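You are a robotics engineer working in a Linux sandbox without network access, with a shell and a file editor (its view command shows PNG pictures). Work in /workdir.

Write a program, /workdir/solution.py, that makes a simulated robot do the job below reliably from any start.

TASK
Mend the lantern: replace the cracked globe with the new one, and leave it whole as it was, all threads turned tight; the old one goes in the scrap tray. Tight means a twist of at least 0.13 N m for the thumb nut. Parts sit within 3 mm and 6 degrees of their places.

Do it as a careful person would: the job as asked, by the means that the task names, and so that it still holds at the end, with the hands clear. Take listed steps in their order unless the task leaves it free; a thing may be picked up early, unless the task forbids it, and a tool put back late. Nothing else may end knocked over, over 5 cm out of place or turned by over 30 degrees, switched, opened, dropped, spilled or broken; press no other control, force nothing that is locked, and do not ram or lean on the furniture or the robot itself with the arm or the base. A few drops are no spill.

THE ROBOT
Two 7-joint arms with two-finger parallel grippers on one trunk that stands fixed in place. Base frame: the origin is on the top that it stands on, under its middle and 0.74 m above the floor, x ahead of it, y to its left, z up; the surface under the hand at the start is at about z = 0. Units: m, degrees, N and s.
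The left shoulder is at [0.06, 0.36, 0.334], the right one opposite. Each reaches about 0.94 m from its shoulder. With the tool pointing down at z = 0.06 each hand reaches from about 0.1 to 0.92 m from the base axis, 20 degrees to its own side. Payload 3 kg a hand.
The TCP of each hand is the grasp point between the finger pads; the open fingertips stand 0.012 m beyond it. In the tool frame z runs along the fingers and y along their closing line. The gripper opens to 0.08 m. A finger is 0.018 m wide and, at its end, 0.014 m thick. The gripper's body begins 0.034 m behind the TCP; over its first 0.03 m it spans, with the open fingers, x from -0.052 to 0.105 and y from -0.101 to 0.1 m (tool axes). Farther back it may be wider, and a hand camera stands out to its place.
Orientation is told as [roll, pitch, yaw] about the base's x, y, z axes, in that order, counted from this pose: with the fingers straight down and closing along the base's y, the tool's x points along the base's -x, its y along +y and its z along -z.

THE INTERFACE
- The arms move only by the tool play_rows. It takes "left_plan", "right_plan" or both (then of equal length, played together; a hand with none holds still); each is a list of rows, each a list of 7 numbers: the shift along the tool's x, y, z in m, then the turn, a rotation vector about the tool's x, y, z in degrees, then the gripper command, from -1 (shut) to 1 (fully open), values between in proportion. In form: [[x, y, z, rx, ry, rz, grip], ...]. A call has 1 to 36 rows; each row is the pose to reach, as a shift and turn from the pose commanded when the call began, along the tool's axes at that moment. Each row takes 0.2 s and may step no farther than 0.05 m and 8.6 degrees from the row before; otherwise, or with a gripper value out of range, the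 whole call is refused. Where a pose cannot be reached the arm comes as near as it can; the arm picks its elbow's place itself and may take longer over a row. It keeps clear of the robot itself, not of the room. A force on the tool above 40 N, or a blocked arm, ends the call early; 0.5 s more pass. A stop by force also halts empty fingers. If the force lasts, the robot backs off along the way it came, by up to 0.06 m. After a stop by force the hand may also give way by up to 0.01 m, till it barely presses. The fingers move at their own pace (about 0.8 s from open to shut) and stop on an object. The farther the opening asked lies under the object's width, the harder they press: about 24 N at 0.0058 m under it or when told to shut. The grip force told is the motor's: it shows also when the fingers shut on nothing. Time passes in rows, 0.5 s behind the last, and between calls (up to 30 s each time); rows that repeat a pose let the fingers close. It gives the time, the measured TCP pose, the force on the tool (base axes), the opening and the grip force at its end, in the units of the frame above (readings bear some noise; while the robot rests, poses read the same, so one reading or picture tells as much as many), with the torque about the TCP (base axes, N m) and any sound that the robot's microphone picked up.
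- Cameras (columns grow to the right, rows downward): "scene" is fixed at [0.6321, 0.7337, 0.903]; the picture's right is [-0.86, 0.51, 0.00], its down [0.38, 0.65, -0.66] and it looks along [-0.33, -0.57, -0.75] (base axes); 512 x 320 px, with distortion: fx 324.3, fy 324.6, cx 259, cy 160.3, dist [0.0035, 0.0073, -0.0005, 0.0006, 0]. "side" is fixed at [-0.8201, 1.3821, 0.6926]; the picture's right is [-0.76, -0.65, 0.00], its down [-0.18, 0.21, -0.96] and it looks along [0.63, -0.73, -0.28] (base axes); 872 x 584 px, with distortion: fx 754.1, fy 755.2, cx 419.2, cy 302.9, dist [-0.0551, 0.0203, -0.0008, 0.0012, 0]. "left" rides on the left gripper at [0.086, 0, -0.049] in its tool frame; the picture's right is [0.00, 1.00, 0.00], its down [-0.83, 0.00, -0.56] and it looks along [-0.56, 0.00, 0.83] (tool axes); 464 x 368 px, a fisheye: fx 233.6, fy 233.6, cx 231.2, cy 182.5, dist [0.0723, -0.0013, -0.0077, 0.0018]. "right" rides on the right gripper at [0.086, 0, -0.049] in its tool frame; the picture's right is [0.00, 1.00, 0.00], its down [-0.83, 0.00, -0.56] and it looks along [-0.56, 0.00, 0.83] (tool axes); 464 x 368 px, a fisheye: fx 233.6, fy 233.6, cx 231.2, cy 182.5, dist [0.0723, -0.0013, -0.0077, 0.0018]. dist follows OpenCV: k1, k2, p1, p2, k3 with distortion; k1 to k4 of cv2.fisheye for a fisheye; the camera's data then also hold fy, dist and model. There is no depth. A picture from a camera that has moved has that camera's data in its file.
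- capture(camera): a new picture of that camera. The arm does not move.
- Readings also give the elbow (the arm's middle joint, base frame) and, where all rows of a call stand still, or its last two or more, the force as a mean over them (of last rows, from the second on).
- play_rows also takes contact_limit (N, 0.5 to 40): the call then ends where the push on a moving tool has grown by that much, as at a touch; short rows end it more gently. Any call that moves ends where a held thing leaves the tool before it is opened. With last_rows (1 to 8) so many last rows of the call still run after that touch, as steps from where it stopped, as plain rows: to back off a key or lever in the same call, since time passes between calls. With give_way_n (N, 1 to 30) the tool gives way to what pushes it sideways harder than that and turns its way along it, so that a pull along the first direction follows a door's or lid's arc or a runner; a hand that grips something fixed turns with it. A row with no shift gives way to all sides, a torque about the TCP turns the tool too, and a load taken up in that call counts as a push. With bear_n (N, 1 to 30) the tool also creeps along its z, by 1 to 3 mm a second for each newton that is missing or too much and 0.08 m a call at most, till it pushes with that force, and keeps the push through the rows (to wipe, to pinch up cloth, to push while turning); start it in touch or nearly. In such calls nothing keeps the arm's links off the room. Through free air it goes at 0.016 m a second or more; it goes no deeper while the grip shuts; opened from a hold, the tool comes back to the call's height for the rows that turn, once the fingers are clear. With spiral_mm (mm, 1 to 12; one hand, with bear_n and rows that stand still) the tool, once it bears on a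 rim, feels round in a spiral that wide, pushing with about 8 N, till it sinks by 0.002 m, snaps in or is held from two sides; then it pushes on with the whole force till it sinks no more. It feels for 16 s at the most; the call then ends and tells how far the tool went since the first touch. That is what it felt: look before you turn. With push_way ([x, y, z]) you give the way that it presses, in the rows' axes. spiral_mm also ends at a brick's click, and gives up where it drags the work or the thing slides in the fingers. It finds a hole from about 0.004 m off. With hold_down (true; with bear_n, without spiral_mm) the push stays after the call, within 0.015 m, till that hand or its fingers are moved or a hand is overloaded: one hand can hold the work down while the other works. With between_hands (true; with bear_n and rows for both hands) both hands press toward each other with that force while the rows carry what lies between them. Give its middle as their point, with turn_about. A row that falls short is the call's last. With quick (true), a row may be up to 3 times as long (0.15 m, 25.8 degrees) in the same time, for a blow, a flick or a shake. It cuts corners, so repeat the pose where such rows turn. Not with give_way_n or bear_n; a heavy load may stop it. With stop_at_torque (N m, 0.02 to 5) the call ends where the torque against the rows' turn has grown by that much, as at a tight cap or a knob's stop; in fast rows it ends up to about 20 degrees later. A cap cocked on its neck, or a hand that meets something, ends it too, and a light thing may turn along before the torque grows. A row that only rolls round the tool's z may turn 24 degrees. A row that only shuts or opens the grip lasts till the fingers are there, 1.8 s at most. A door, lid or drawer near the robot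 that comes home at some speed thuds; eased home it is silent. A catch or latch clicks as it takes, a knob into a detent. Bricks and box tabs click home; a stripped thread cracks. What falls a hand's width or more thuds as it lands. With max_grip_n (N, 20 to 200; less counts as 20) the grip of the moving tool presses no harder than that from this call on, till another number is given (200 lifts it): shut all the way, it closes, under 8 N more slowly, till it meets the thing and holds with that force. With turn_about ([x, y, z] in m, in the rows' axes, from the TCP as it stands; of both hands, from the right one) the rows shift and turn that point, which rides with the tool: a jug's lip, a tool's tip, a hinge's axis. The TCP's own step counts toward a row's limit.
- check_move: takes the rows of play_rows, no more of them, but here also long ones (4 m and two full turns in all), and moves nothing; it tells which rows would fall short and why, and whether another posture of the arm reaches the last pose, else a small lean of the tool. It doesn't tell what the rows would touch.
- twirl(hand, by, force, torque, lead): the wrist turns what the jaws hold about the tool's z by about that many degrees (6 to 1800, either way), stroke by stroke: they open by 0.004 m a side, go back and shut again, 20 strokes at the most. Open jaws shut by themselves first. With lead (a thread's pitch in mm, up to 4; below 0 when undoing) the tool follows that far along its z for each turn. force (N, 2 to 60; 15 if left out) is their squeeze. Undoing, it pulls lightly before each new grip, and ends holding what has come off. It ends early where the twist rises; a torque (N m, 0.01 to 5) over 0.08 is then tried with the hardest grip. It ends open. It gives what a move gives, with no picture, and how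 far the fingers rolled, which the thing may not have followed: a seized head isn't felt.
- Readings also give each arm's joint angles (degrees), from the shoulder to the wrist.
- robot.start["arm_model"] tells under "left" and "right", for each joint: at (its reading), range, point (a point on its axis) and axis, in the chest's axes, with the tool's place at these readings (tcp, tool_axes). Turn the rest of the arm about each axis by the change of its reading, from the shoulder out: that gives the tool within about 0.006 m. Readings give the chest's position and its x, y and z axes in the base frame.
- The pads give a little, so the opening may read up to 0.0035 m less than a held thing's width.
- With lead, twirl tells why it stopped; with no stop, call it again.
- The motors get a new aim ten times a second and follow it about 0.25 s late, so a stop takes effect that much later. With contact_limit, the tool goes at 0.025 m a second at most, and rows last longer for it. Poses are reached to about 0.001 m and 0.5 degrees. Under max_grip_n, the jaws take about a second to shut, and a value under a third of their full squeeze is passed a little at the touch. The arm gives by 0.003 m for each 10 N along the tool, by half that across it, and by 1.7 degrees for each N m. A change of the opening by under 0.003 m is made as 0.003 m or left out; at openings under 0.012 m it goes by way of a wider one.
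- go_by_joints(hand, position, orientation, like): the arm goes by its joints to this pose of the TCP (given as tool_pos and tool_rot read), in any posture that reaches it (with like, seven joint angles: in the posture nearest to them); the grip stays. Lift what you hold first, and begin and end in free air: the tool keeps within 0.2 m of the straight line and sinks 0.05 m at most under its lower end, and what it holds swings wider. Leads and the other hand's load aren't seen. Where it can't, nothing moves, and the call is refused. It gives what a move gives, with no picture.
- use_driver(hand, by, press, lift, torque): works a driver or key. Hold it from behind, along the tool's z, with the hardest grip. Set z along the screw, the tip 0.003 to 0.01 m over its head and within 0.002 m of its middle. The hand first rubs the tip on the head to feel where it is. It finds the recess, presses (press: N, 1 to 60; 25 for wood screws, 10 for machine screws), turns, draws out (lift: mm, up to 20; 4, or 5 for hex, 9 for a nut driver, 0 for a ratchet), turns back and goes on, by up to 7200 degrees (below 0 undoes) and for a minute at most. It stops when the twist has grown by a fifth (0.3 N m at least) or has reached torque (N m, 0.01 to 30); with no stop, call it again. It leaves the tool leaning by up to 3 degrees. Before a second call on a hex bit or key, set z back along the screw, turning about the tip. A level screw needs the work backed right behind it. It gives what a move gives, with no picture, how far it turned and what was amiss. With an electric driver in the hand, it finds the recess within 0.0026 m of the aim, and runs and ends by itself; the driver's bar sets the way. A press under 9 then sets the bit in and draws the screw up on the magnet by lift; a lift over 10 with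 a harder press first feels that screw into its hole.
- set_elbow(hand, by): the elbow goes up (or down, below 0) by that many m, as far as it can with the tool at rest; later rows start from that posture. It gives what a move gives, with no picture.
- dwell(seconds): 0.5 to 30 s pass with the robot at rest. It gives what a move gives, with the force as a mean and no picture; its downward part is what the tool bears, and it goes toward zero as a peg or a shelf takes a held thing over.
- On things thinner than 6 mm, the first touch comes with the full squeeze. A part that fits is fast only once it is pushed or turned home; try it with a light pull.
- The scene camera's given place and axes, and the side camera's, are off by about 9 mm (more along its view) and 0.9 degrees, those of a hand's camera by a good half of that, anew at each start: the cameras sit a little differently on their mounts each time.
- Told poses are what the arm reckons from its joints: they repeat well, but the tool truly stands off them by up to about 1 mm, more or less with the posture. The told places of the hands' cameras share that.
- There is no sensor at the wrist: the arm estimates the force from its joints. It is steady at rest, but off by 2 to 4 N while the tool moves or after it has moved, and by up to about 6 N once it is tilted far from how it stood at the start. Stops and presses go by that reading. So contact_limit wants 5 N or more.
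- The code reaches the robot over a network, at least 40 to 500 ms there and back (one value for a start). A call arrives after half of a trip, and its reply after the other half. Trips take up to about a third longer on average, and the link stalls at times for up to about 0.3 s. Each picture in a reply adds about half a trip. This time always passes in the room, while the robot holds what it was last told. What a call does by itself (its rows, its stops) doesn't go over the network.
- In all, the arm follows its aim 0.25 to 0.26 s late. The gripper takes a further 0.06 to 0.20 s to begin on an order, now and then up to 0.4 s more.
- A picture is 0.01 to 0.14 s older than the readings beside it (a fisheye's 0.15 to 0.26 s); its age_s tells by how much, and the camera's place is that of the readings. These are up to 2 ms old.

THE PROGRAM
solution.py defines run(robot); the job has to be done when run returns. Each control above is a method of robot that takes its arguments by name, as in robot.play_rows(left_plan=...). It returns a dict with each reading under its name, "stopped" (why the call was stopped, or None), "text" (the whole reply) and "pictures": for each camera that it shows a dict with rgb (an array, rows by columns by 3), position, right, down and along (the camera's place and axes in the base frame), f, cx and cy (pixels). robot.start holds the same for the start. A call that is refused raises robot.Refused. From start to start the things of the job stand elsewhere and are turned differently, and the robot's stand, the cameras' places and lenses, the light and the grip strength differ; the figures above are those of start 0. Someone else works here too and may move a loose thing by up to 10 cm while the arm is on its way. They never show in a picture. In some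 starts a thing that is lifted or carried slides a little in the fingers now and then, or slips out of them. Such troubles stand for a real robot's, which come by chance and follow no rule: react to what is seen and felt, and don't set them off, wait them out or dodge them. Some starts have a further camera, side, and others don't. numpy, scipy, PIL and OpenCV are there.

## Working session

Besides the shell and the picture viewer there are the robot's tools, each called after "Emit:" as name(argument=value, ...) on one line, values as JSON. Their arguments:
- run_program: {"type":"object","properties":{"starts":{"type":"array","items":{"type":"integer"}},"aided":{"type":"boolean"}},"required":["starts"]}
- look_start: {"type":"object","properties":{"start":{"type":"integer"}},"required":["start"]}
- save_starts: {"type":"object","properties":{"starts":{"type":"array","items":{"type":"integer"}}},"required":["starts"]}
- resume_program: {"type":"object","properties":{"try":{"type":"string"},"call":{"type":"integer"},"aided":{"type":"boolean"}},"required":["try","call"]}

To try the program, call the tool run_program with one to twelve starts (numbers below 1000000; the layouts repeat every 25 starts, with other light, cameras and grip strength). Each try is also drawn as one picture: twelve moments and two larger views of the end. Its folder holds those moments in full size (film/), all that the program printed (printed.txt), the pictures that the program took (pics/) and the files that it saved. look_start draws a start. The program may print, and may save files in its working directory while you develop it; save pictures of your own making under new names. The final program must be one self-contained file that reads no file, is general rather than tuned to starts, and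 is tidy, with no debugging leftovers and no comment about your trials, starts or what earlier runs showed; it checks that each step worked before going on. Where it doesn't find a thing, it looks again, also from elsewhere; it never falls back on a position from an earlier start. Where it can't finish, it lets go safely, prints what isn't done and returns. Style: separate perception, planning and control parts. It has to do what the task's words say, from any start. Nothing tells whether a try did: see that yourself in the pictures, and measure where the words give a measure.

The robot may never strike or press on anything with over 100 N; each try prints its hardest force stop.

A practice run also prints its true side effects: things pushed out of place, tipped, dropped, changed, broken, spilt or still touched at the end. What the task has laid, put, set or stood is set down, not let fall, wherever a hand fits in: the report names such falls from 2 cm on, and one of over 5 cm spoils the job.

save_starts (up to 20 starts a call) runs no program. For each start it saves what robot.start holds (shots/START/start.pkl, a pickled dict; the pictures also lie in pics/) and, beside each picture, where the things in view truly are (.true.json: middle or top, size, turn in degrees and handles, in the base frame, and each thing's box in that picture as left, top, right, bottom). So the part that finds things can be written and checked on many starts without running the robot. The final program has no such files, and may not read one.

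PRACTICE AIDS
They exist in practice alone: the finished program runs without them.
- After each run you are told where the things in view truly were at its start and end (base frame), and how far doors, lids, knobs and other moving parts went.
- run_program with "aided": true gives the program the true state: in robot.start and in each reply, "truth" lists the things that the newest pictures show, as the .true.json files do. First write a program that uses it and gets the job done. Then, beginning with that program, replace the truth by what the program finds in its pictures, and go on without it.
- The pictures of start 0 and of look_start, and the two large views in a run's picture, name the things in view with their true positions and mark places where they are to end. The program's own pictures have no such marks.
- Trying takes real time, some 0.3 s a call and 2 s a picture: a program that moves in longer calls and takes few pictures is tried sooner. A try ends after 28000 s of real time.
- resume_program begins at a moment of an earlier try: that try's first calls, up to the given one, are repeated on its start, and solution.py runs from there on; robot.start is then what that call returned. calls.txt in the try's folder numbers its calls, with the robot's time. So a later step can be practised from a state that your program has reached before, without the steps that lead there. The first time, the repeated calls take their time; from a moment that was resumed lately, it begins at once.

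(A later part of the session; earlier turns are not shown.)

Emit:
run_program(starts=[1036,1049,1050,1051,1058,1054,1055,1037,1038,1039,1040,1041])

```text
start 1036: the program ran to its end; ended at 1161 s after 619 calls; force stops 0; side effects: none; picture: runs/084_start1036/film.png
truly, at the start (base frame, m): lantern base middle [0.325, -0.247, 0.095], turned -65.0 degrees; new globe middle [0.183, -0.146, 0.035], turned -74.0 degrees; lantern reflector middle [0.324, -0.244, 0.126], turned -65.0 degrees; wire guard middle [0.324, -0.244, 0.101], turned -65.0 degrees; lantern hood middle [0.324, -0.244, 0.158], turned -65.0 degrees; thumb nut middle [0.324, -0.244, 0.186], turned -65.0 degrees; cracked globe middle [0.324, -0.244, 0.087], turned -65.0 degrees; lamp scrap top [0.246, -0.45, 0.004], turned -85.0 degrees; leaflet middle [0.553, 0.024, 0.133], turned -88.0 degrees; scrap tray middle [0.246, -0.45, 0.018], turned -85.0 degrees
truly, at the end (base frame, m): lantern base middle [0.335, -0.252, 0.095], turned -66.0 degrees; new globe middle [0.334, -0.25, 0.087], turned -58.0 degrees; lantern reflector middle [0.334, -0.25, 0.125], turned -85.0 degrees; wire guard middle [0.334, -0.25, 0.1], turned -68.0 degrees; lantern hood middle [0.334, -0.25, 0.158], turned -64.0 degrees; thumb nut middle [0.334, -0.25, 0.186], turned 110.0 degrees; cracked globe middle [0.249, -0.449, 0.039], turned -37.0 degrees; lamp scrap top [0.246, -0.45, 0.004], turned -85.0 degrees; line spool middle [0.26, 0.92, 0.029], turned -90.0 degrees
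find the things and mend the lantern
undo the thumb nut
take off the thumb nut
take off the hood
take off the guard
take off the cracked globe
put on the new globe
put on the reflector
put the cracked globe in the tray
put on the guard
put on the hood
put on the thumb nut
tighten the thumb nut
  the last strokes took a twist of 0.17 N m, the firmest 0.27 N m
The lantern is mended.

start 1049: the program ran to its end; ended at 963 s after 649 calls; force stops 0; side effects: none; picture: runs/084_start1049/film.png
truly, at the start (base frame, m): lantern base middle [0.257, 0.194, 0.095], turned -121.0 degrees; new globe middle [0.102, 0.216, 0.035], turned 10.0 degrees; wire guard middle [0.259, 0.197, 0.101], turned -121.0 degrees; lantern hood middle [0.259, 0.197, 0.158], turned -121.0 degrees; thumb nut middle [0.259, 0.197, 0.186], turned -121.0 degrees; cracked globe middle [0.259, 0.197, 0.087], turned -121.0 degrees; lamp scrap top [0.171, 0.008, 0.004], turned -92.0 degrees; leaflet middle [0.486, 0.481, 0.133], turned -84.0 degrees; spare globes box middle [0.55, 0.0, 0.045], turned -89.0 degrees
truly, at the end (base frame, m): lantern base middle [0.259, 0.187, 0.095], turned -117.0 degrees; new globe middle [0.26, 0.189, 0.087], turned -100.0 degrees; wire guard middle [0.26, 0.189, 0.1], turned -118.0 degrees; lantern hood middle [0.26, 0.19, 0.158], turned -118.0 degrees; thumb nut middle [0.26, 0.189, 0.186], turned 33.0 degrees; cracked globe middle [0.174, 0.008, 0.039], turned -83.0 degrees; lamp scrap top [0.171, 0.008, 0.004], turned -92.0 degrees
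find the things and mend the lantern
move the new globe aside
undo the thumb nut
take off the thumb nut
take off the hood
take off the guard
take off the cracked globe
put on the new globe
put on the reflector
put the cracked globe in the tray
put on the guard
put on the hood
put on the thumb nut
tighten the thumb nut
  the last strokes took a twist of 0.17 N m, the firmest 0.20 N m
The lantern is mended.

start 1050: the program ran to its end; ended at 922 s after 584 calls; force stops 0; side effects: none; picture: runs/084_start1050/film.png
truly, at the start (base frame, m): lantern base middle [0.187, -0.039, 0.095], turned -124.0 degrees; new globe middle [0.224, 0.122, 0.035], turned -163.0 degrees; wire guard middle [0.189, -0.037, 0.101], turned -124.0 degrees; lantern hood middle [0.189, -0.037, 0.158], turned -124.0 degrees; thumb nut middle [0.189, -0.037, 0.186], turned -124.0 degrees; cracked globe middle [0.189, -0.037, 0.087], turned -124.0 degrees; lamp scrap top [0.339, -0.261, 0.004], turned -59.0 degrees; lamp cells box middle [0.6, -0.39, 0.035], turned -92.0 degrees; spare globes box middle [0.6, -0.15, 0.045], turned -89.0 degrees; scrap tray middle [0.339, -0.261, 0.018], turned -59.0 degrees
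truly, at the end (base frame, m): lantern base middle [0.183, -0.048, 0.095], turned -134.0 degrees; new globe middle [0.185, -0.046, 0.087], turned -162.0 degrees; lantern reflector middle [0.185, -0.046, 0.125], turned -164.0 degrees; wire guard middle [0.185, -0.046, 0.101], turned -133.0 degrees; lantern hood middle [0.185, -0.046, 0.158], turned -164.0 degrees; thumb nut middle [0.185, -0.046, 0.186], turned 83.0 degrees; cracked globe middle [0.342, -0.259, 0.039], turned -150.0 degrees; lamp scrap top [0.339, -0.261, 0.004], turned -59.0 degrees
find the things and mend the lantern
undo the thumb nut
take off the thumb nut
take off the hood
take off the guard
take off the cracked globe
put on the new globe
put on the reflector
put the cracked globe in the tray
put on the guard
put on the hood
put on the thumb nut
tighten the thumb nut
  the last strokes took a twist of 0.22 N m, the firmest 0.30 N m
The lantern is mended.

start 1051: the program ran to its end; ended at 1019 s after 646 calls; force stops 0; side effects: none; picture: runs/084_start1051/film.png
truly, at the start (base frame, m): lantern base middle [0.216, 0.091, 0.095], turned -98.0 degrees; new globe middle [0.098, -0.007, 0.035], turned -36.0 degrees; lantern reflector middle [0.217, 0.093, 0.126], turned -98.0 degrees; wire guard middle [0.217, 0.093, 0.101], turned -98.0 degrees; lantern hood middle [0.217, 0.093, 0.158], turned -98.0 degrees; thumb nut middle [0.217, 0.093, 0.186], turned -98.0 degrees; cracked globe middle [0.217, 0.093, 0.087], turned -98.0 degrees; lamp scrap top [0.314, -0.241, 0.004], turned -102.0 degrees; leaflet middle [0.526, 0.433, 0.133], turned -78.0 degrees; spare globes box middle [0.65, -0.1, 0.045], turned -89.0 degrees
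truly, at the end (base frame, m): lantern base middle [0.229, 0.098, 0.095], turned -78.0 degrees; new globe middle [0.229, 0.101, 0.087], turned -58.0 degrees; lantern reflector middle [0.229, 0.101, 0.125], turned -67.0 degrees; wire guard middle [0.229, 0.101, 0.1], turned -82.0 degrees; lantern hood middle [0.229, 0.101, 0.158], turned -80.0 degrees; thumb nut middle [0.229, 0.101, 0.186], turned 101.0 degrees; cracked globe middle [0.313, -0.242, 0.039], turned -27.0 degrees; lamp scrap top [0.314, -0.241, 0.004], turned -102.0 degrees
find the things and mend the lantern
move the new globe aside
undo the thumb nut
take off the thumb nut
take off the hood
take off the guard
take off the cracked globe
put on the new globe
put on the reflector
put the cracked globe in the tray
put on the guard
put on the hood
  the fingers did not get the hood: they are 0.000 m apart
put on the hood
  the hood has been moved
put on the hood
put on the thumb nut
tighten the thumb nut
  the last strokes took a twist of 0.18 N m, the firmest 0.22 N m
The lantern is mended.

start 1058: the program ran to its end; ended at 1670 s after 916 calls; force stops 0; side effects: lamp guard is still touched; picture: runs/084_start1058/film.png
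truly, at the start (base frame, m): lantern base middle [0.022, 0.207, 0.095], turned -79.0 degrees; new globe middle [0.184, 0.235, 0.035], turned 46.0 degrees; wire guard middle [0.022, 0.21, 0.101], turned -79.0 degrees; lantern hood middle [0.022, 0.21, 0.158], turned -79.0 degrees; thumb nut middle [0.022, 0.21, 0.186], turned -79.0 degrees; cracked globe middle [0.022, 0.21, 0.087], turned -79.0 degrees; lamp scrap top [0.175, 0.032, 0.004], turned -174.0 degrees; leaflet middle [0.407, 0.547, 0.133], turned -78.0 degrees; spare globes box middle [0.55, 0.0, 0.045], turned -89.0 degrees
truly, at the end (base frame, m): lantern base middle [0.025, 0.204, 0.095], turned -76.0 degrees; new globe middle [0.024, 0.206, 0.087], turned -18.0 degrees; lantern reflector middle [0.024, 0.207, 0.126], turned -78.0 degrees; wire guard middle [0.058, -0.076, 0.044], turned 145.0 degrees; lantern hood middle [0.39, -0.272, 0.018], turned -80.0 degrees; thumb nut middle [0.42, 0.148, 0.01], turned -140.0 degrees; cracked globe middle [0.177, 0.034, 0.039], turned -57.0 degrees; lamp scrap top [0.175, 0.032, 0.004], turned -174.0 degrees
find the things and mend the lantern
undo the thumb nut
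take off the thumb nut
take off the hood
take off the guard
take off the cracked globe
put on the new globe
  the right hand did not get there: stopped in row 6 (right hand): the held thing left the tool; the commanded pose is now the measured one
look for the new globe
put on the new globe
put on the reflector
put the cracked globe in the tray
  the right hand did not get there: stopped in row 7 (right hand): the held thing left the tool; the commanded pose is now the measured one
look for the cracked globe
stand the cracked globe up
look for the cracked globe
put the cracked globe in the tray
put on the guard
  the right hand did not get there: stopped in row 4 (right hand): the held thing left the tool; the commanded pose is now the measured one
look for the guard
stand the guard up
  there is no way to move the guard
stand the guard up
  the guard is not to be seen
look for the guard
stand the guard up
  there is no way to move the guard
stand the guard up
  the guard is not to be seen
look for the guard
stand the guard up
  the guard is not to be seen
look for the guard
stand the guard up
  the guard is not to be seen
look for the guard
stand the guard up
  the guard is not to be seen
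look for the guard
stand the guard up
  the guard is not to be seen
look for the guard
stand the guard up
  the guard is not to be seen
look for the guard
stand the guard up
  the guard is not to be seen
look for the guard
stand the guard up
  the guard is not to be seen
look for the guard
stand the guard up
  the guard is not to be seen
Not done: look for the guard; stand the guard up; put on the guard; put on the hood; put on the thumb nut; tighten the thumb nut

start 1054: the program ran to its end; ended at 1581 s after 810 calls; force stops 0; side effects: none; picture: runs/084_start1054/film.png
truly, at the start (base frame, m): lantern base middle [0.154, -0.019, 0.095], turned -53.0 degrees; new globe middle [0.158, 0.135, 0.035], turned -162.0 degrees; wire guard middle [0.152, -0.017, 0.101], turned -53.0 degrees; lantern hood middle [0.152, -0.017, 0.158], turned -53.0 degrees; thumb nut middle [0.152, -0.017, 0.186], turned -53.0 degrees; cracked globe middle [0.152, -0.017, 0.087], turned -53.0 degrees; lamp scrap top [0.16, -0.189, 0.004], turned -113.0 degrees; spare globes box middle [0.6, -0.05, 0.045], turned -89.0 degrees; lamp cells box middle [0.6, -0.29, 0.035], turned -92.0 degrees; leaflet middle [0.475, 0.372, 0.133], turned -75.0 degrees
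truly, at the end (base frame, m): lantern base middle [0.154, -0.03, 0.095], turned -66.0 degrees; new globe middle [0.152, -0.027, 0.087], turned -166.0 degrees; wire guard middle [0.152, -0.027, 0.1], turned -71.0 degrees; lantern hood middle [0.152, -0.027, 0.158], turned -101.0 degrees; thumb nut middle [0.153, -0.027, 0.186], turned 154.0 degrees; cracked globe middle [0.162, -0.191, 0.039], turned 177.0 degrees; lamp scrap top [0.16, -0.189, 0.004], turned -113.0 degrees
find the things and mend the lantern
undo the thumb nut
take off the thumb nut
  the thumb nut does not go down
put down the thumb nut
  the thumb nut does not go down
put down the thumb nut
  the thumb nut does not go down
put down the thumb nut
take off the hood
take off the guard
take off the cracked globe
put on the new globe
put on the reflector
  the left hand did not get there: stopped in row 11 (left hand): the held thing left the tool; the commanded pose is now the measured one
look for the reflector
stand the reflector up
put down the reflector
put on the reflector
put on the reflector
put the cracked globe in the tray
put on the guard
put on the hood
put on the thumb nut
tighten the thumb nut
  the last strokes took a twist of 0.21 N m, the firmest 0.25 N m
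The lantern is mended.

start 1055: the program ran to its end; ended at 966 s after 597 calls; force stops 0; side effects: none; picture: runs/084_start1055/film.png
truly, at the start (base frame, m): lantern base middle [0.286, 0.316, 0.095], turned -99.0 degrees; new globe middle [0.224, 0.132, 0.035], turned 171.0 degrees; lantern reflector middle [0.286, 0.319, 0.126], turned -99.0 degrees; wire guard middle [0.286, 0.319, 0.101], turned -99.0 degrees; lantern hood middle [0.286, 0.319, 0.158], turned -99.0 degrees; thumb nut middle [0.286, 0.319, 0.186], turned -99.0 degrees; cracked globe middle [0.286, 0.319, 0.087], turned -99.0 degrees; lamp scrap top [0.194, -0.158, 0.004], turned -65.0 degrees; spare globes box middle [0.65, 0.0, 0.045], turned -89.0 degrees; leaflet middle [0.524, 0.435, 0.133], turned -77.0 degrees; lamp cells box middle [0.65, -0.24, 0.035], turned -92.0 degrees
truly, at the end (base frame, m): lantern base middle [0.285, 0.317, 0.095], turned -93.0 degrees; new globe middle [0.285, 0.32, 0.087], turned 147.0 degrees; lantern reflector middle [0.285, 0.32, 0.125], turned -93.0 degrees; wire guard middle [0.285, 0.32, 0.101], turned -92.0 degrees; lantern hood middle [0.286, 0.32, 0.158], turned -97.0 degrees; thumb nut middle [0.286, 0.32, 0.186], turned 127.0 degrees; cracked globe middle [0.193, -0.157, 0.039], turned -84.0 degrees; lamp scrap top [0.194, -0.158, 0.004], turned -65.0 degrees
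find the things and mend the lantern
undo the thumb nut
take off the thumb nut
take off the hood
take off the guard
take off the cracked globe
put on the new globe
put on the reflector
put the cracked globe in the tray
put on the guard
put on the hood
put on the thumb nut
tighten the thumb nut
  the last strokes took a twist of 0.21 N m, the firmest 0.33 N m
The lantern is mended.

start 1037: the program ran to its end; ended at 1069 s after 615 calls; force stops 0; side effects: none; picture: runs/084_start1037/film.png
truly, at the start (base frame, m): lantern base middle [0.106, 0.137, 0.095], turned -134.0 degrees; new globe middle [0.173, -0.004, 0.035], turned 137.0 degrees; lantern reflector middle [0.108, 0.139, 0.126], turned -134.0 degrees; wire guard middle [0.108, 0.139, 0.101], turned -134.0 degrees; lantern hood middle [0.108, 0.139, 0.158], turned -134.0 degrees; thumb nut middle [0.108, 0.139, 0.186], turned -134.0 degrees; cracked globe middle [0.108, 0.139, 0.087], turned -134.0 degrees; lamp scrap top [0.16, -0.164, 0.004], turned -113.0 degrees; spare globes box middle [0.6, -0.05, 0.045], turned -89.0 degrees; leaflet middle [0.511, 0.472, 0.133], turned -95.0 degrees
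truly, at the end (base frame, m): lantern base middle [0.097, 0.138, 0.095], turned -140.0 degrees; new globe middle [0.099, 0.139, 0.087], turned 110.0 degrees; lantern reflector middle [0.099, 0.14, 0.125], turned -156.0 degrees; wire guard middle [0.099, 0.14, 0.101], turned -139.0 degrees; lantern hood middle [0.099, 0.14, 0.158], turned -109.0 degrees; thumb nut middle [0.099, 0.14, 0.186], turned 89.0 degrees; cracked globe middle [0.157, -0.167, 0.039], turned -128.0 degrees; lamp scrap top [0.16, -0.164, 0.004], turned -113.0 degrees
find the things and mend the lantern
undo the thumb nut
take off the thumb nut
take off the hood
take off the guard
take off the cracked globe
put on the new globe
put on the reflector
put the cracked globe in the tray
put on the guard
put on the hood
put on the thumb nut
tighten the thumb nut
  the last strokes took a twist of 0.23 N m, the firmest 0.31 N m
The lantern is mended.

start 1038: the program ran to its end; ended at 1063 s after 701 calls; force stops 0; side effects: none; picture: runs/084_start1038/film.png
truly, at the start (base frame, m): lantern base middle [0.124, 0.085, 0.095], turned -126.0 degrees; new globe middle [0.211, 0.202, 0.035], turned -70.0 degrees; wire guard middle [0.126, 0.087, 0.101], turned -126.0 degrees; lantern hood middle [0.126, 0.087, 0.158], turned -126.0 degrees; thumb nut middle [0.126, 0.087, 0.186], turned -126.0 degrees; cracked globe middle [0.126, 0.087, 0.087], turned -126.0 degrees; lamp scrap top [0.17, -0.106, 0.004], turned -65.0 degrees; leaflet middle [0.409, 0.421, 0.133], turned -83.0 degrees; spare globes box middle [0.55, 0.0, 0.045], turned -89.0 degrees; lamp cells box middle [0.55, -0.24, 0.035], turned -92.0 degrees
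truly, at the end (base frame, m): lantern base middle [0.131, 0.084, 0.095], turned -133.0 degrees; new globe middle [0.134, 0.086, 0.087], turned -65.0 degrees; lantern reflector middle [0.133, 0.086, 0.125], turned -163.0 degrees; wire guard middle [0.133, 0.086, 0.1], turned -133.0 degrees; lantern hood middle [0.133, 0.086, 0.158], turned -140.0 degrees; thumb nut middle [0.133, 0.087, 0.186], turned 96.0 degrees; cracked globe middle [0.167, -0.11, 0.039], turned 117.0 degrees; lamp scrap top [0.17, -0.106, 0.004], turned -65.0 degrees
find the things and mend the lantern
undo the thumb nut
take off the thumb nut
  the thumb nut is not to be seen
look for the thumb nut
undo the thumb nut
take off the thumb nut
take off the hood
take off the guard
take off the cracked globe
put on the new globe
put on the new globe
put on the reflector
put the cracked globe in the tray
put on the guard
put on the hood
put on the thumb nut
tighten the thumb nut
  the last strokes took a twist of 0.21 N m, the firmest 0.23 N m
The lantern is mended.

start 1039: the program ran to its end; ended at 1088 s after 632 calls; force stops 0; side effects: none; picture: runs/084_start1039/film.png
truly, at the start (base frame, m): lantern base middle [0.125, 0.143, 0.095], turned -97.0 degrees; new globe middle [0.141, -0.032, 0.035], turned -145.0 degrees; lantern reflector middle [0.125, 0.146, 0.126], turned -97.0 degrees; wire guard middle [0.125, 0.146, 0.101], turned -97.0 degrees; lantern hood middle [0.125, 0.146, 0.158], turned -97.0 degrees; thumb nut middle [0.125, 0.146, 0.186], turned -97.0 degrees; cracked globe middle [0.125, 0.146, 0.087], turned -97.0 degrees; lamp scrap top [0.255, -0.236, 0.004], turned -101.0 degrees; leaflet middle [0.444, 0.378, 0.133], turned -94.0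 degrees; spare globes box middle [0.6, -0.15, 0.045], turned -89.0 degrees
truly, at the end (base frame, m): lantern base middle [0.124, 0.144, 0.095], turned -122.0 degrees; new globe middle [0.126, 0.147, 0.087], turned 137.0 degrees; wire guard middle [0.125, 0.146, 0.1], turned -124.0 degrees; lantern hood middle [0.126, 0.146, 0.158], turned -154.0 degrees; thumb nut middle [0.125, 0.147, 0.186], turned 97.0 degrees; cracked globe middle [0.251, -0.233, 0.039], turned -118.0 degrees; lamp scrap top [0.255, -0.236, 0.004], turned -101.0 degrees
find the things and mend the lantern
undo the thumb nut
take off the thumb nut
take off the hood
take off the guard
take off the cracked globe
put on the new globe
put on the reflector
put the cracked globe in the tray
put on the guard
put on the hood
put on the thumb nut
tighten the thumb nut
  the last strokes took a twist of 0.15 N m, the firmest 0.24 N m
set the lantern back
The lantern is mended.

start 1040: the program ran to its end; ended at 1249 s after 898 calls; force stops 0; side effects: none; picture: runs/084_start1040/film.png
truly, at the start (base frame, m): lantern base middle [0.047, 0.186, 0.095], turned -103.0 degrees; new globe middle [0.225, 0.073, 0.035], turned 104.0 degrees; wire guard middle [0.048, 0.188, 0.101], turned -103.0 degrees; lantern hood middle [0.048, 0.188, 0.158], turned -103.0 degrees; thumb nut middle [0.048, 0.188, 0.186], turned -103.0 degrees; cracked globe middle [0.048, 0.188, 0.087], turned -103.0 degrees; lamp scrap top [0.13, -0.183, 0.004], turned -71.0 degrees; leaflet middle [0.467, 0.325, 0.133], turned -74.0 degrees; lamp cells box middle [0.55, -0.29, 0.035], turned -92.0 degrees
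truly, at the end (base frame, m): lantern base middle [0.038, 0.194, 0.095], turned -106.0 degrees; new globe middle [0.038, 0.196, 0.087], turned 106.0 degrees; wire guard middle [0.039, 0.197, 0.1], turned -106.0 degrees; lantern hood middle [0.039, 0.197, 0.158], turned -75.0 degrees; thumb nut middle [0.039, 0.196, 0.186], turned 96.0 degrees; cracked globe middle [0.127, -0.181, 0.039], turned 13.0 degrees; lamp scrap top [0.13, -0.183, 0.004], turned -71.0 degrees
find the things and mend the lantern
move the new globe aside
undo the thumb nut
take off the thumb nut
take off the hood
take off the guard
take off the cracked globe
put on the new globe
put on the reflector
put the cracked globe in the tray
put on the guard
put on the hood
put on the thumb nut
tighten the thumb nut
  the last strokes took a twist of 0.16 N m, the firmest 0.20 N m
The lantern is mended.

start 1041: the program ran to its end; ended at 1170 s after 732 calls; force stops 0; side effects: none; picture: runs/084_start1041/film.png
truly, at the start (base frame, m): lantern base middle [0.131, -0.125, 0.095], turned -84.0 degrees; new globe middle [0.358, -0.354, 0.035], turned 97.0 degrees; lantern reflector middle [0.131, -0.122, 0.126], turned -84.0 degrees; wire guard middle [0.131, -0.122, 0.101], turned -84.0 degrees; lantern hood middle [0.131, -0.122, 0.158], turned -84.0 degrees; thumb nut middle [0.131, -0.122, 0.186], turned -84.0 degrees; cracked globe middle [0.131, -0.122, 0.087], turned -84.0 degrees; lamp scrap top [0.143, -0.551, 0.004], turned -125.0 degrees; leaflet middle [0.504, 0.167, 0.133], turned -71.0 degrees; spare globes box middle [0.65, -0.4, 0.045], turned -89.0 degrees
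truly, at the end (base frame, m): lantern base middle [0.133, -0.125, 0.095], turned -95.0 degrees; new globe middle [0.133, -0.122, 0.087], turned 63.0 degrees; lantern reflector middle [0.134, -0.122, 0.125], turned 12.0 degrees; wire guard middle [0.134, -0.122, 0.1], turned -97.0 degrees; lantern hood middle [0.134, -0.122, 0.158], turned -95.0 degrees; thumb nut middle [0.133, -0.122, 0.186], turned 98.0 degrees; cracked globe middle [0.143, -0.557, 0.039], turned -99.0 degrees; lamp scrap top [0.143, -0.551, 0.004], turned -125.0 degrees; scrap tray middle [0.143, -0.551, 0.018], turned -125.0 degrees
find the things and mend the lantern
undo the thumb nut
take off the thumb nut
take off the hood
take off the guard
take off the cracked globe
  nothing bears the cracked globe
look for the cracked globe
look for the reflector
stand the cracked globe up
put on the new globe
put on the reflector
put on the reflector
put the cracked globe in the tray
put on the guard
put on the hood
put on the thumb nut
tighten the thumb nut
  the last strokes took a twist of 0.18 N m, the firmest 0.25 N m
The lantern is mended.
```

View /workdir/runs/084_start1058/film.png

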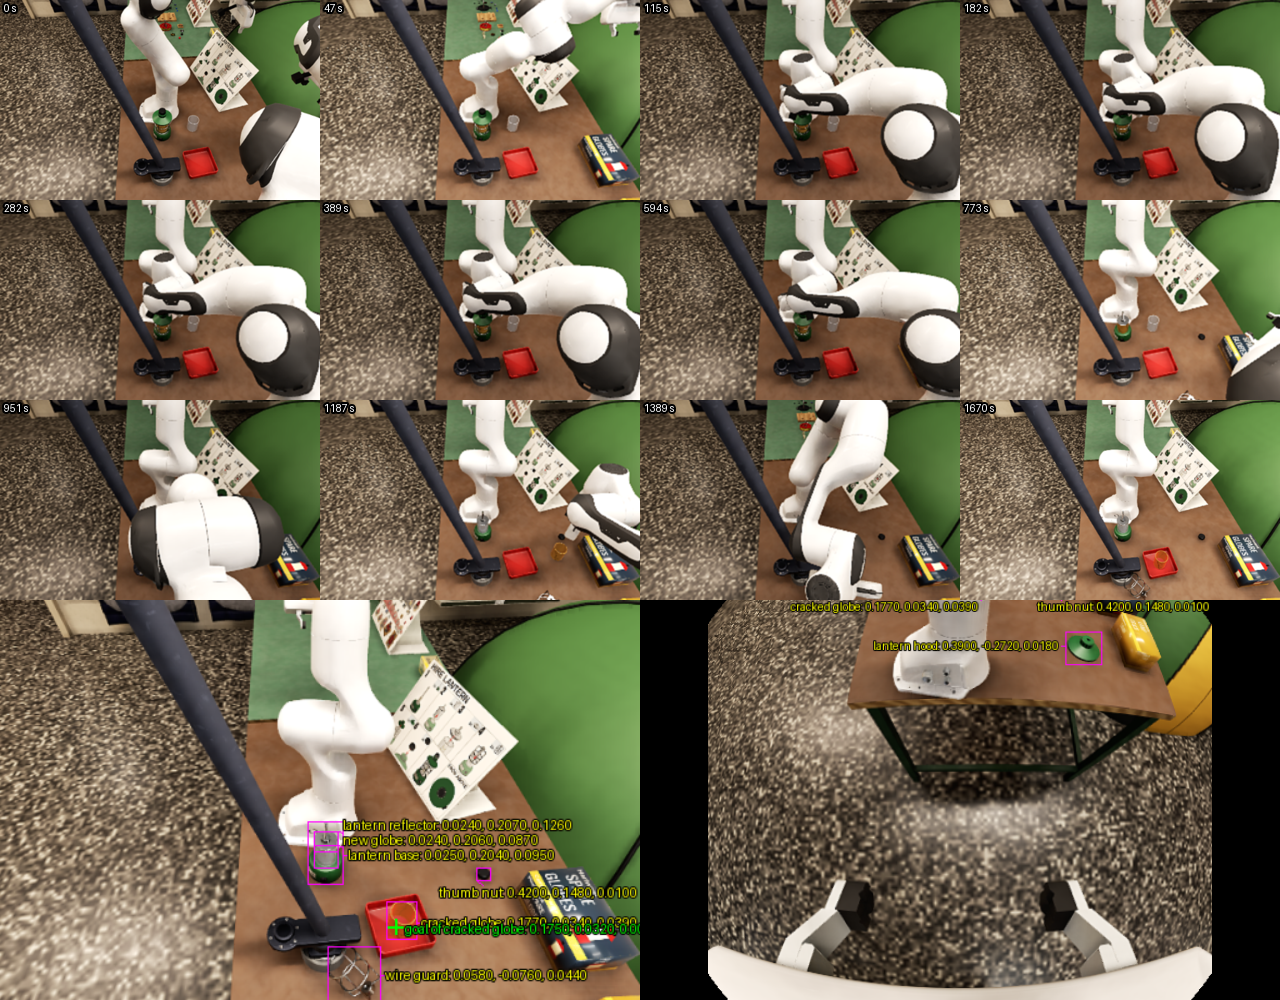

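```bash
cd /workdir; cp -r src old/src_ctx11; cat src/51_handler.py
```

```text
# Views of the table for the right hand, mirrored for the left: the camera's place, the hand's heading.
SURVEY = (((0.38, -0.45, 0.56), 180.), ((0.60, -0.28, 0.56), 90.), ((0.32, -0.12, 0.56), 150.), ((0.28, 0.10, 0.54), 100.))
MEETING = np.array([0.42, 0., 0.42])    # where one hand passes a part to the other
AROUND = grid(0.132, 0.004)     # the shifts by which a thing may have been moved


@dataclass
class Load:
    """What a hand has hold of."""
    arm: Arm
    part: Part
    grasp: Grasp
    stack: dict     # the feet of the part and its riders, from the part's foot
    places: list    # where it came from, and where it was to go
    lost: bool = False

    def foot(self):
        """Where the part's foot is, if it has not slid."""
        return self.arm.point - grasp_point(0, self.arm.heading, self.grasp)

    def gone(self):
        """Whether the part has left the fingers, or that place of it where they held it."""
        width = self.grasp.width or self.part.width
        self.lost |= abs(self.arm.opening - width) > min(0.005, 0.7 * width) or 'left the tool' in str(self.arm.stopped)
        return self.lost


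class Handler:
    """Looks at parts and moves them, and keeps track of where they are."""

    def __init__(self, robot):
        self.arms = {hand: Arm(robot, hand) for hand in HANDS}
        self.random = np.random.default_rng(0)
        unknown = np.all([np.linalg.norm(map_points() - ARM_FOOT * m, axis=-1) > 0.19 for m in MIRROR.values()], 0)
        self.world = World(TALL * unknown, unknown)
        self.sight = self.first_edges = self.first_bare = None
        self.load = None
        self.missing = []                                # things that are not known to be at their places
        self.turned = dict.fromkeys(WHOLE + (NEW_GLOBE,), 0.)
        self.attempt, self.failed = None, []             # parts with their plans

    def planner(self, slack=1.):
        return Planner(self.world, self.random, slack, self.failed)

    def postures(self):
        return {hand: arm.joints for hand, arm in self.arms.items()}

    def present(self, arm, slack, world=None):
        """The arm as it stands, as the one way to go on from."""
        return Ways(world or self.world, arm.hand, slack, joints=arm.joints[None], point=arm.aim[0][None],
                    heading=np.array([arm.heading]), tilt=np.array([arm.tilt]))

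    # Moves that keep clear of what is known

    def by_joints(self, arm, goal):
        route = self.planner().route(arm.hand, arm.joints, goal, idle=self.arms[other(arm.hand)].joints)
        if route is None:
            raise Trouble(f'there is no way for the {arm.hand} arm')
        arm.go(route)

    def rest(self, arm):
        if np.abs(arm.joints - self.world.rest(arm.hand)).max() > 6:
            self.by_joints(arm, self.world.rest(arm.hand))

    def travel(self, arm, goal):
        """Put the other arm out of the way and take this one to a posture."""
        self.rest(self.arms[other(arm.hand)])
        self.by_joints(arm, goal)

    def check_way(self, arm, point, turn=0., **check):
        if not len(self.present(arm, 0.02).follow(point[None], turn, **check)):
            raise Trouble(f'the way of the {arm.hand} hand is not free')

    def glide(self, arm, point, turn=0., step=0.03, **check):
        """Move the tool along a straight line. While a part is hemmed in, the hand feels its way down."""
        self.check_way(arm, point, turn, **check)
        if self.world.cramped and point[2] < arm.point[2] - 0.01 and not arm.feel(point, 0.005, 12):
            raise Trouble(f'the {arm.hand} hand met something')
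        arm.move(point, turn, step)

    # Looking

    def picture_from(self, arm, points, headings, tilt):
        """A picture from one of these poses of the tool; None if the arm gets to none."""
        ways = self.planner().postures(arm.hand, points, headings, tilt, 200)
        for joints in ways.best(3, np.abs(ways['joints'] - arm.joints).max(1) / 40)['joints']:
            try:
                self.travel(arm, joints)
                return arm.capture()
            except Trouble as trouble:
                print(f'  {trouble}')
        return None

    def look_round(self, scatter):
        """Views of the whole table, from about the usual places."""
        pictures = {hand: [] for hand in HANDS}
        for hand in HANDS[::-1]:
            for place, heading in SURVEY:
                heading *= MIRROR[hand][1]
                place = place * MIRROR[hand] + self.random.uniform(-scatter, scatter, 3) * LEVEL
                point = place - tool_axes(heading, CAMERA_TILT) @ CAMERA
                picture = self.picture_from(self.arms[hand], [point], [heading], CAMERA_TILT)
                pictures[hand] += [picture] if picture else []
        if not (self.sight or all(pictures.values())):
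            raise Trouble('the hands cannot look over the table')
        self.sight = self.sight or Sight(pictures)
        return [self.sight.view(hand, picture) for hand, some in pictures.items() for picture in some]

    def survey(self):
        """Find the lantern, the tray and the new globe, and map all else."""
        for arm in self.arms.values():
            arm.move(np.append(arm.point[:2], 0.48))
        views = []
        for scatter in (0., 0.08, 0.15):
            views += self.look_round(scatter)
            top, feet = table_top(views), {}
            for stack in ({part: part.seat * UP for part in WHOLE}, {TRAY: 0 * UP}, {NEW_GLOBE: 0 * UP}):
                shift = self.sight.search(views, stack, top, feet.items())
                if shift is None:
                    print(f'  the {next(iter(stack)).name} is not to be seen')
                    break
                feet |= shifted(stack, shift)
            else:
                self.world = World(clutter_heights(views, top, feet), top).changed(feet)
                self.first_edges, self.first_bare = edge_density(views, feet.items()), bare_share(views, feet)
                return
        raise Trouble('not all things of the job are to be seen')

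    def look(self, arm):
        return self.sight.view(arm.hand, arm.capture(), arm.opening)

    def look_down(self, place):
        """Views of a place from above, from two sides. There are fewer where no hand gets there."""
        views, headings = [], np.arange(0., 360., 30)
        for aside, height in ((0., 0.26), (0.1, 0.3), (0.15, 0.4)):
            for arm in sorted(self.arms.values(), key=lambda arm: np.linalg.norm(arm.point - place)):
                while len(views) < 2:
                    picture = self.picture_from(arm, place * LEVEL + height * UP + aside * level(headings), headings, 0.)
                    if picture is None:
                        break
                    views.append(self.sight.view(arm.hand, picture))
                    headings = headings[np.abs(wrapped(headings - arm.heading)) > 80]
        return views

    def locate(self, view, thing, whole=True):
        """Correct the place of a thing and of all on the same spot. Gives those that the view does not show."""
        if thing in self.world.lying:
            return [] if self.confirm([view], thing, self.world.feet[thing], 0.012) else [thing]
        spot = self.world.stack(thing)
        stack = {part: foot for part, foot in spot.items() if part not in self.world.lying}
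        shift = self.sight.find([view], stack, AROUND, self.world.others(spot))
        if shift is None:
            return [part for part in stack if not part.fit][:1] or list(stack)
        self.world.feet |= shifted(spot, shift * LEVEL)
        top = max(stack, key=lambda part: stack[part][2] + part.height * (part is not ROD))
        return [top] if whole and top.fit and len(stack) > 1 and not self.sight.shows(view, shifted(stack, shift), top) else []

    def check_place(self, arm, thing, whole=True):
        """See that a thing is about where it should be, and correct its place."""
        before = self.world.feet[thing]
        self.missing = self.locate(self.look(arm), thing, whole)
        if self.missing:
            raise Trouble(f'the {self.missing[0].name} is not to be seen')
        if np.linalg.norm(self.world.feet[thing] - before) > 0.02:
            raise Trouble(f'the {thing.name} has been moved')

    # Finding what is missing

    def poses(self, views, part, places, grain):
        """How the part may rest at these places of the table, or on what is near them, the likeliest first."""
        feet, others = self.world.feet, self.world.others(self.missing + [part])
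        bare, free, fall, found = [view.without(others) for view in views], places[apart(places, others)], FALLS[part], []
        for looks, lean in ((part, 0), (fall.looks, fall.lean)):
            found += self.sight.find_fallen(bare, looks, free, lean, grain)
        base = {REFLECTOR: OLD_GLOBE, HOOD: None}.get(part, LANTERN)
        if base and base not in self.world.lying and np.linalg.norm(places - feet[base] * LEVEL, axis=1).min(initial=1) < 0.03:
            seat = feet[base] + (part.seat - base.seat) * UP
            reach, askew = (0.003, 25) if part is NUT else (0.021, 10)
            places = np.concatenate([seat + grid(reach, 0.003) + rise * UP for rise in (0, 0.004, 0.008)])
            for lean in (0, askew):
                found += self.sight.find_fallen(views, part, places, lean, grain)
        least = RESTS[part] if grain == 'fine' else 0.2
        return [pose for score, pose in sorted(found, key=lambda entry: -entry[0]) if score > least]

    def confirm(self, views, part, place, reach=0.045):
        """Note how the part rests, if these close views show it so near the place."""
        world = self.world
        poses = views and self.poses(views, part, place * LEVEL + grid(reach, 0.003), 'fine')
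        if not poses:
            return False
        place, (heading, lean) = poses[0][:3], poses[0][3:]
        world.lying.pop(part, None)
        if place[2] > 0.03:
            world.feet[part] = place + (part.fit.height - part.height / 2) * np.sin(np.radians(lean)) * level(heading)
        else:
            world.feet[part] = place * LEVEL + TRAY_FLOOR * UP * (TRAY in world.things_at(place))
        if lean > 8 or part is not NUT and LANTERN in world.things_at(place):
            world.lying[part] = heading, FALLS[part].lean
        return True

    def trace(self, views, thing):
        """Search the views for a thing, and take a closer look where it seems to be. Tells whether it is there."""
        world, seen = self.world, []
        if not thing.fit:
            stack = shifted(world.stack(thing), -world.feet[thing])
            shift = self.sight.search(views, stack, world.open, world.others(stack))
            world.feet |= {} if shift is None else shifted(stack, shift)
            return shift is not None
        if thing is GUARD:    # from afar its wires only show as edges where there were none
            news = (edge_density(views, world.others(self.missing)) - self.first_edges) * world.open
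            places = map_points().reshape(-1, 3)[np.argsort(-news, axis=None)]
        else:
            places = [pose[:3] for pose in self.poses(views, thing, covered(views, world.open, self.first_bare), 'coarse')]
        for place in places:
            if len(seen) < 3 and all(np.linalg.norm((place - before)[:2]) > 2 * thing.radius for before in seen):
                seen.append(place)
                if self.confirm(self.look_down(place), thing, place):
                    return True
        return False

    def seek(self):
        """Look for the first thing that is missing: from above its last place, then all over the table."""
        thing, place = self.missing[0], self.world.feet[self.missing[0]]
        views, stack = self.look_down(place), self.world.stack(thing)
        stacked = LANTERN in stack or TRAY in stack or (thing is OLD_GLOBE and REFLECTOR in stack)
        if views and stacked and thing not in self.world.lying and not self.locate(views[0], thing):
            self.missing = [part for part in self.missing if part not in stack]
        elif (thing.fit and self.confirm(views, thing, place)
              or any(self.trace(self.look_round(scatter), thing) for scatter in (0., 0.1))):
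            self.missing.remove(thing)
        else:
            raise Trouble(f'the {thing.name} is nowhere to be seen')

    # Taking

    def close_in(self, arm, entry, thing, grasp, rise=0.):
        """Go to a posture over a thing, down to where the hand looks at it, and correct its place.

        The grasp is that of a part whose foot is so far above the thing's.
        """
        self.travel(arm, entry)
        if arm.point[2] > look_point(self.world.feet[thing] + rise * UP, arm.heading, grasp)[2] + 0.03:
            self.check_place(arm, thing, whole=False)
            self.glide(arm, look_point(self.world.feet[thing] + rise * UP, arm.heading, grasp), skip=self.world.stack(thing))
        self.check_place(arm, thing)

    def approach(self, part, plan):
        """Bring the open fingers round the part. Gives the arm."""
        arm, grasp, feet = self.arms[plan.hand], plan.grasp, self.world.feet
        there, lie, turn = self.world.stack(part), self.world.lying.get(part), 0.
        self.attempt = part, plan
        self.close_in(arm, plan.entry, part, grasp)
        if grasp.put:
            heading, lean = self.world.lying.get(part, (0, 0))
            turn = (heading - lie[0] + 90) % 180 - 90 if lean == 90 else wrapped(heading - lie[0]) * (lean < 180)
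            if lean != lie[1] or abs(turn) > 20:
                raise Trouble(f'the {part.name} lies otherwise than it seemed')
        point, above = (place(feet[part], arm.heading + turn, grasp) for place in (grasp_point, look_point))
        self.check_way(arm, point, turn, skip=there)
        arm.open_to(grasp.ajar)
        arm.move(point + (1 if self.world.cramped else 0.7) * (above - point), turn)
        if not (arm.feel(point, 0.005, 12) or np.linalg.norm(arm.point - point) < 0.003):
            raise Trouble(f'the fingers met something on their way to the {part.name}')
        arm.settle(point)
        return arm

    def take(self, part, plan):
        arm, world = self.approach(part, plan), self.world
        foot, riders = world.feet[part], world.riders(part)
        arm.shut_on(part, plan.grasp, len(riders) > 1)
        self.load = Load(arm, part, plan.grasp, {thing: world.feet.pop(thing) - foot for thing in riders}, [foot])
        for thing in self.load.stack:
            world.lying.pop(thing, None)

    def way_on(self, goals, turns):
        """The best way to take the load to one of the goals, or None."""
        load = self.load
        world = self.world.changed(shifted(load.stack, load.foot()))
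        for slack in (*SLACKS, 0.1) if len(goals) else ():
            ways = Planner(world, self.random, slack).carry_ways(self.present(load.arm, slack, world), load.part, load.grasp,
                                                                 np.array(goals), np.array(turns), 500)
            if len(ways):
                return ways.best(1, ways['effort']).first()
        return None

    def check_load(self):
        if self.load.gone():
            raise Trouble(f'the {self.load.part.name} has slipped out of the fingers')

    def draw_off(self, point):
        """Lift the load off the rod, and see at first that the lantern stays behind."""
        arm, part = self.load.arm, self.load.part
        start = arm.aim[0]
        free = arm.feel(start + 0.014 * UP, 0.005, 12)
        self.check_load()
        if free and part is NUT:
            free = not self.sight.raised(self.look(arm).without([(NUT, self.load.foot())]), self.world.stack(LANTERN))
        if not free:
            arm.move(start, step=0.002)
            raise Trouble(f'the {part.name} does not come off')
        self.check_load()
        arm.move(point)

    # Placing

    def right_load(self):
        """See how the load sits in the fingers. If it has slid, allow for that. Tells whether it had."""
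        load, arm = self.load, self.load.arm
        foot = load.foot()
        shift, lean = self.sight.hold(self.look(arm), shifted(load.stack, foot))
        if np.linalg.norm(shift * [1, 1, 1.5]) < 0.003 and abs(lean) < 3:
            return False
        self.glide(arm, arm.aim[0] + 0.008 * UP, step=0.01, skip=self.world.things_at(foot))
        arm.tilt -= lean
        load.grasp = Grasp(arm.tilt, load.grasp.height - shift[2], load.grasp.short + shift @ level(arm.heading))
        return True

    def sink(self, goal, meeting):
        """Lower the load till it is borne, slowly where it meets the lantern or its goal. Gives the gap that is left."""
        arm, rise = self.load.arm, self.load.grasp.height
        long_way = [(meeting - 0.012, 0.002, 12), (goal[2] + 0.004, 0.005, 12)] * int(meeting > goal[2] + 0.016)
        for height, step, limit in ((max(meeting, goal[2] + 0.004), 0.005, 12), *long_way, (goal[2] - 0.006, 0.0008, 8)):
            if height + rise < arm.aim[0][2] - 0.0005:
                arrived = arm.feel(np.append(arm.aim[0][:2], height + rise), step, limit)
                self.check_load()
                if not arrived:
                    return self.load.foot()[2] - goal[2]
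        self.load.lost = True
        raise Trouble(f'nothing bears the {self.load.part.name}')

    def lower(self, goal, beneath):
        """Set the load on its goal. Where it stops short, see whether it has slid, or else feel for the hole."""
        load, arm, gaps = self.load, self.load.arm, [1.]
        fits = any(thing is not TRAY for thing in beneath)
        meeting = load.part.meets + 0.004 if LANTERN in beneath else goal[2] + 0.012 * fits
        moved = fits
        for _ in range(6):
            if moved:
                point = grasp_point(np.append(goal[:2], load.foot()[2]), arm.heading, load.grasp)
                self.glide(arm, point, step=0.005, skip=beneath)
                arm.settle(point)
            gaps.append(self.sink(goal, meeting))
            if gaps[-1] < 0.003 or not fits and gaps[-2] - 0.002 < gaps[-1] < 0.025:
                return
            moved = fits and self.right_load()
            if fits and not moved and load.foot()[2] < meeting:
                arm.seek_hole()
        raise Trouble(f'the {load.part.name} does not go down')

    def leave(self, arm, part, grasp):
        """Let go of a part, see that it stands where it should, and go up."""
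        there = self.world.stack(part)
        arm.set_grip(grasp.ajar)
        self.glide(arm, look_point(self.world.feet[part], arm.heading, grasp), skip=there)
        arm.open_to(OPEN)
        if part not in self.missing:
            self.check_place(arm, part)
        self.glide(arm, entry_point(arm.aim[0]), skip=there)

    def carry(self, way):
        """Take the load to its goal, set it there and let go. A part that was tipped has to be looked for anew."""
        load, goal, stops = self.load, way['goal'], way['stops']
        tipped, beneath = load.grasp.put, self.world.things_at(goal)
        load.places.append(goal)
        if LANTERN in self.world.things_at(load.foot()):
            self.draw_off(stops[1, :3])
            stops = stops[2:]
        load.grasp = load.grasp.put or load.grasp
        self.turned[load.part] += way['turn']
        load.arm.move_through(stops)
        self.lower(goal, beneath)
        self.world.feet |= shifted(load.stack, goal)
        self.world.cramped.pop(load.part, None)
        self.load, self.missing = None, [load.part] if tipped else []
        self.leave(load.arm, load.part, load.grasp)

    def move_part(self, part, grasps, goals, turns=ANY_TURN, slacks=SLACKS):
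        """Take a part to one of the goals. Tells whether there was a way.

        Each hand has its own small error, so the one that is to fit a part first looks for itself at what it goes on.
        """
        plan = first_plan(self.planner(slack).transfer(part, grasps, goals, self.postures(), turns) for slack in slacks)
        if plan is None:
            return False
        arm, feet, goal = self.arms[plan.hand], self.world.feet, plan.goal
        for base in [thing for thing in self.world.things_at(goal) if thing not in (TRAY, part)][:1]:
            self.attempt = part, plan
            self.close_in(arm, plan.exit, base, plan.grasp, goal[2] - feet[base][2])
            self.glide(arm, entry_point(arm.aim[0]), skip=self.world.stack(base))
            goal, goals = np.append(feet[base][:2], goal[2]), []
        self.take(part, plan)
        way = self.way_on([goal], turns) or self.way_on([goal, *goals], ANY_TURN)
        if way is None:
            raise Trouble(f'there is no way on for the {part.name}')
        self.carry(way)
        return True

    def pass_on(self):
        """Hold the load out sideways, and let the other hand take it by the far end, with the fingers crossed."""
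        load, planner = self.load, self.planner()
        giver, taker, top = load.arm, self.arms[other(load.arm.hand)], load.part.loose[0]
        heading = 90 * MIRROR[giver.hand][1]
        along = tool_axes(heading, 92.)[:, 2]
        meet = MEETING + (load.grasp.height + top.height - load.part.height) * along
        offer = planner.postures(giver.hand, [MEETING], [heading], 92, 300)
        ready = planner.postures(taker.hand, [meet + 0.09 * along], [-heading], 88, 300)
        offer, ready = (ways.best(1, np.abs(ways['joints'] - REST).max(1) / 100)['joints'][0] for ways in (offer, ready))
        self.travel(giver, offer + np.eye(7)[6] * (90 if offer[6] < -45 else -90))
        self.check_load()
        self.by_joints(taker, ready)
        meet += giver.point - MEETING
        taker.move(meet + 0.04 * along)
        taker.feel(meet, 0.005, 12)
        taker.shut_on(load.part, top)
        self.load = replace(load, arm=taker, grasp=top)
        giver.set_grip(load.grasp.ajar)
        giver.move(giver.aim[0] - 0.09 * along, step=0.01)
        giver.open_to(OPEN)
        self.rest(giver)
        self.check_load()

    def turn_over(self, part, grasp):
        """Lift a part that lies upside down, and bring it into the other hand the right way up. Tells whether there was a way."""
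        plan = first_plan(self.planner(slack).taking(part, grasp) for slack in SLACKS)
        if plan is None:
            return False
        self.take(part, plan)
        arm = self.load.arm
        arm.move(entry_point(arm.aim[0]))
        try:
            self.pass_on()
        except Trouble:
            if self.load.arm is arm and not self.load.gone():
                self.arms[other(arm.hand)].open_to(OPEN)
                self.travel(arm, plan.entry)
            raise
        return True

    # After a trouble

    def put_away(self):
        """Set the load down where it came from, or else on any free spot."""
        self.rest(self.arms[other(self.load.arm.hand)])
        origin = self.load.places[0]
        back = [origin] * (LANTERN not in self.world.things_at(origin))
        way = self.way_on(back, ANY_TURN) or self.way_on(self.world.free_spots(self.load.part), ANY_TURN)
        if way is None:
            raise Trouble(f'there is no way to put the {self.load.part.name} down')
        self.carry(way)

    def set_down(self):
        """Let the fingers come to rest. Lower whatever is still between them, on the spot, till it touches."""
        arm = self.load.arm
        with suppress(Trouble):
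            arm.play([arm.aim] * 3)
            if arm.pressing:
                arm.feel(arm.aim[0] - (self.load.foot()[2] + 0.006) * UP, 0.002, 8)

    def recover(self):
        """Account for a load that has slipped out or has not left its place, and get empty hands into free air."""
        load = self.load
        if load and load.gone():
            self.set_down()
        elif self.attempt:
            self.failed.append(self.attempt)
        if load and (load.gone() or np.linalg.norm(load.foot() - load.places[0]) < 0.003):
            under = [place for place in load.places if np.linalg.norm((load.foot() - place) * LEVEL) < 0.035]
            self.world.feet |= shifted(load.stack, under[0] if under else load.foot() * LEVEL)
            self.load, self.missing = None, list(load.stack)
        opening, self.attempt = self.attempt[1].grasp.ajar if self.attempt else OPEN, None
        for arm in () if self.load else self.arms.values():
            with suppress(Trouble):
                arm.withdraw(opening)

    def finish(self):
        """Set down what is still held, and take the hands out of the way."""
        if self.load:
            self.load.lost = True
            self.recover()
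        for arm in self.arms.values():
            with suppress(Trouble):
                self.rest(arm)
```

```bash
cd /workdir; ls runs/084_start1058 ; ls runs/084_start1058/pics | grep png | tail -45 | tr '\n' ' '; echo; grep -n "left the tool" runs/084_start1058/calls.txt | cut -c1-250; tail -75 runs/084_start1058/calls.txt | cut -c1-170; ls dev
```

```text
calls.txt
film
film.png
pics
printed.txt
solution.py
733_right.png 742_right.png 749_right.png 755_right.png 757_right.png 770_right.png 774_right.png 777_right.png 780_right.png 783_right.png 786_right.png 791_left.png 794_left.png 797_left.png 800_left.png 805_left.png 810_left.png 816_left.png 819_left.png 825_left.png 832_left.png 835_left.png 843_left.png 855_right.png 857_right.png 865_right.png 872_right.png 875_right.png 880_right.png 891_left.png 893_left.png 898_left.png 909_right.png 917_right.png 923_right.png 929_right.png 932_right.png 936_right.png 943_right.png 946_right.png 951_right.png 956_right.png 960_right.png 968_right.png 974_right.png 
842 1521.2 s go_by_joints
843 1522.7 s go_by_joints
844 1524.4 s go_by_joints
845 1526.7 s go_by_joints
846 1529.3 s go_by_joints
847 1532.1 s go_by_joints
848 1532.8 s capture
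849 1534.6 s play_rows
850 1536.2 s play_rows
851 1537.7 s play_rows
852 1539.3 s play_rows
853 1542.2 s go_by_joints
854 1544.7 s go_by_joints
855 1545.3 s capture
856 1547.8 s go_by_joints
857 1549.7 s go_by_joints
858 1551.5 s go_by_joints
859 1553.4 s go_by_joints
860 1555.3 s go_by_joints
861 1555.9 s capture
862 1561.2 s go_by_joints
863 1563.4 s go_by_joints
864 1565.6 s go_by_joints
865 1567.8 s go_by_joints
866 1569.7 s go_by_joints
867 1570.3 s capture
868 1573.1 s go_by_joints
869 1574.7 s go_by_joints
870 1575.3 s capture
871 1577.3 s go_by_joints
872 1578.9 s go_by_joints
873 1580.5 s go_by_joints
874 1581.2 s capture
875 1586.7 s go_by_joints
876 1588.7 s go_by_joints
877 1590.6 s go_by_joints
878 1592.8 s go_by_joints
879 1594.9 s go_by_joints
880 1596.2 s go_by_joints
881 1596.8 s capture
882 1599.1 s go_by_joints
883 1600.8 s go_by_joints
884 1601.4 s capture
885 1603.5 s go_by_joints
886 1605.1 s go_by_joints
887 1606.8 s go_by_joints
888 1608.5 s go_by_joints
889 1609.1 s capture
890 1614.7 s go_by_joints
891 1616.9 s go_by_joints
892 1619.0 s go_by_joints
893 1621.1 s go_by_joints
894 1621.7 s capture
895 1624.5 s go_by_joints
896 1626.4 s go_by_joints
897 1627.0 s capture
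898 1629.5 s go_by_joints
899 1631.3 s go_by_joints
900 1633.3 s go_by_joints
901 1635.4 s go_by_joints
902 1637.5 s go_by_joints
903 1639.0 s go_by_joints
904 1640.5 s go_by_joints
905 1641.2 s capture
906 1650.3 s go_by_joints
907 1652.3 s go_by_joints
908 1654.2 s go_by_joints
909 1656.0 s go_by_joints
910 1657.8 s go_by_joints
911 1658.5 s capture
912 1661.2 s go_by_joints
913 1663.3 s go_by_joints
914 1665.5 s go_by_joints
915 1667.6 s go_by_joints
916 1669.8 s go_by_joints
a_.py
aided.py
b_.py
base.py
bench.py
br.py
br2.py
br3.py
cal1.py
cal2.py
col.py
creep.py
curve.py
data.py
dbg.py
devlib.py
drop.py
e1.py
e10.py
e11.py
e12.py
e13.py
e14.py
e2.py
e3.py
e4.py
e5.py
e6.py
e60.py
e61.py
e62.py
e63.py
e64.py
e7.py
e70.py
e71.py
e72.py
e73.py
e8.py
e80.py
e81.py
e82.py
e83.py
e84.py
e9.py
f1.py
f2.py
f3.py
f4.py
f5.py
f6.py
fall.py
feas.py
find.pkl
fing.pkl
fing0.py
fing1.py
fing2.py
fing3.py
fing4.py
fing5.py
fingfit.pkl
g1.py
g2.py
kin.py
lay.py
lay2.py
m2.py
maps.pkl
mkmaps.py
mock.py
mod1.py
mont.py
mounts0.pkl
mounts1.pkl
mounts2.pkl
ov.py
ov2.py
ov3.py
prof.py
pv.py
rebuild.py
rng.py
roll7.py
runbench.sh
s1.py
shapes0.py
sub.py
sum.sh
t_col.py
t_fall.py
t_find.py
t_find2.py
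t_held.py
t_map.py
t_map0.py
t_mount.py
t_paper.py
t_reg.py
t_ring.py
t_ring2.py
t_shape.py
t_top.py
terms.py
tight.py
tt.py
tw.pkl
tw.py
tw2.py
v73.sh
vis0.py
w2.py
w3.py
walk.py
watch.py
wayd.py
z.py
zoom.py
```

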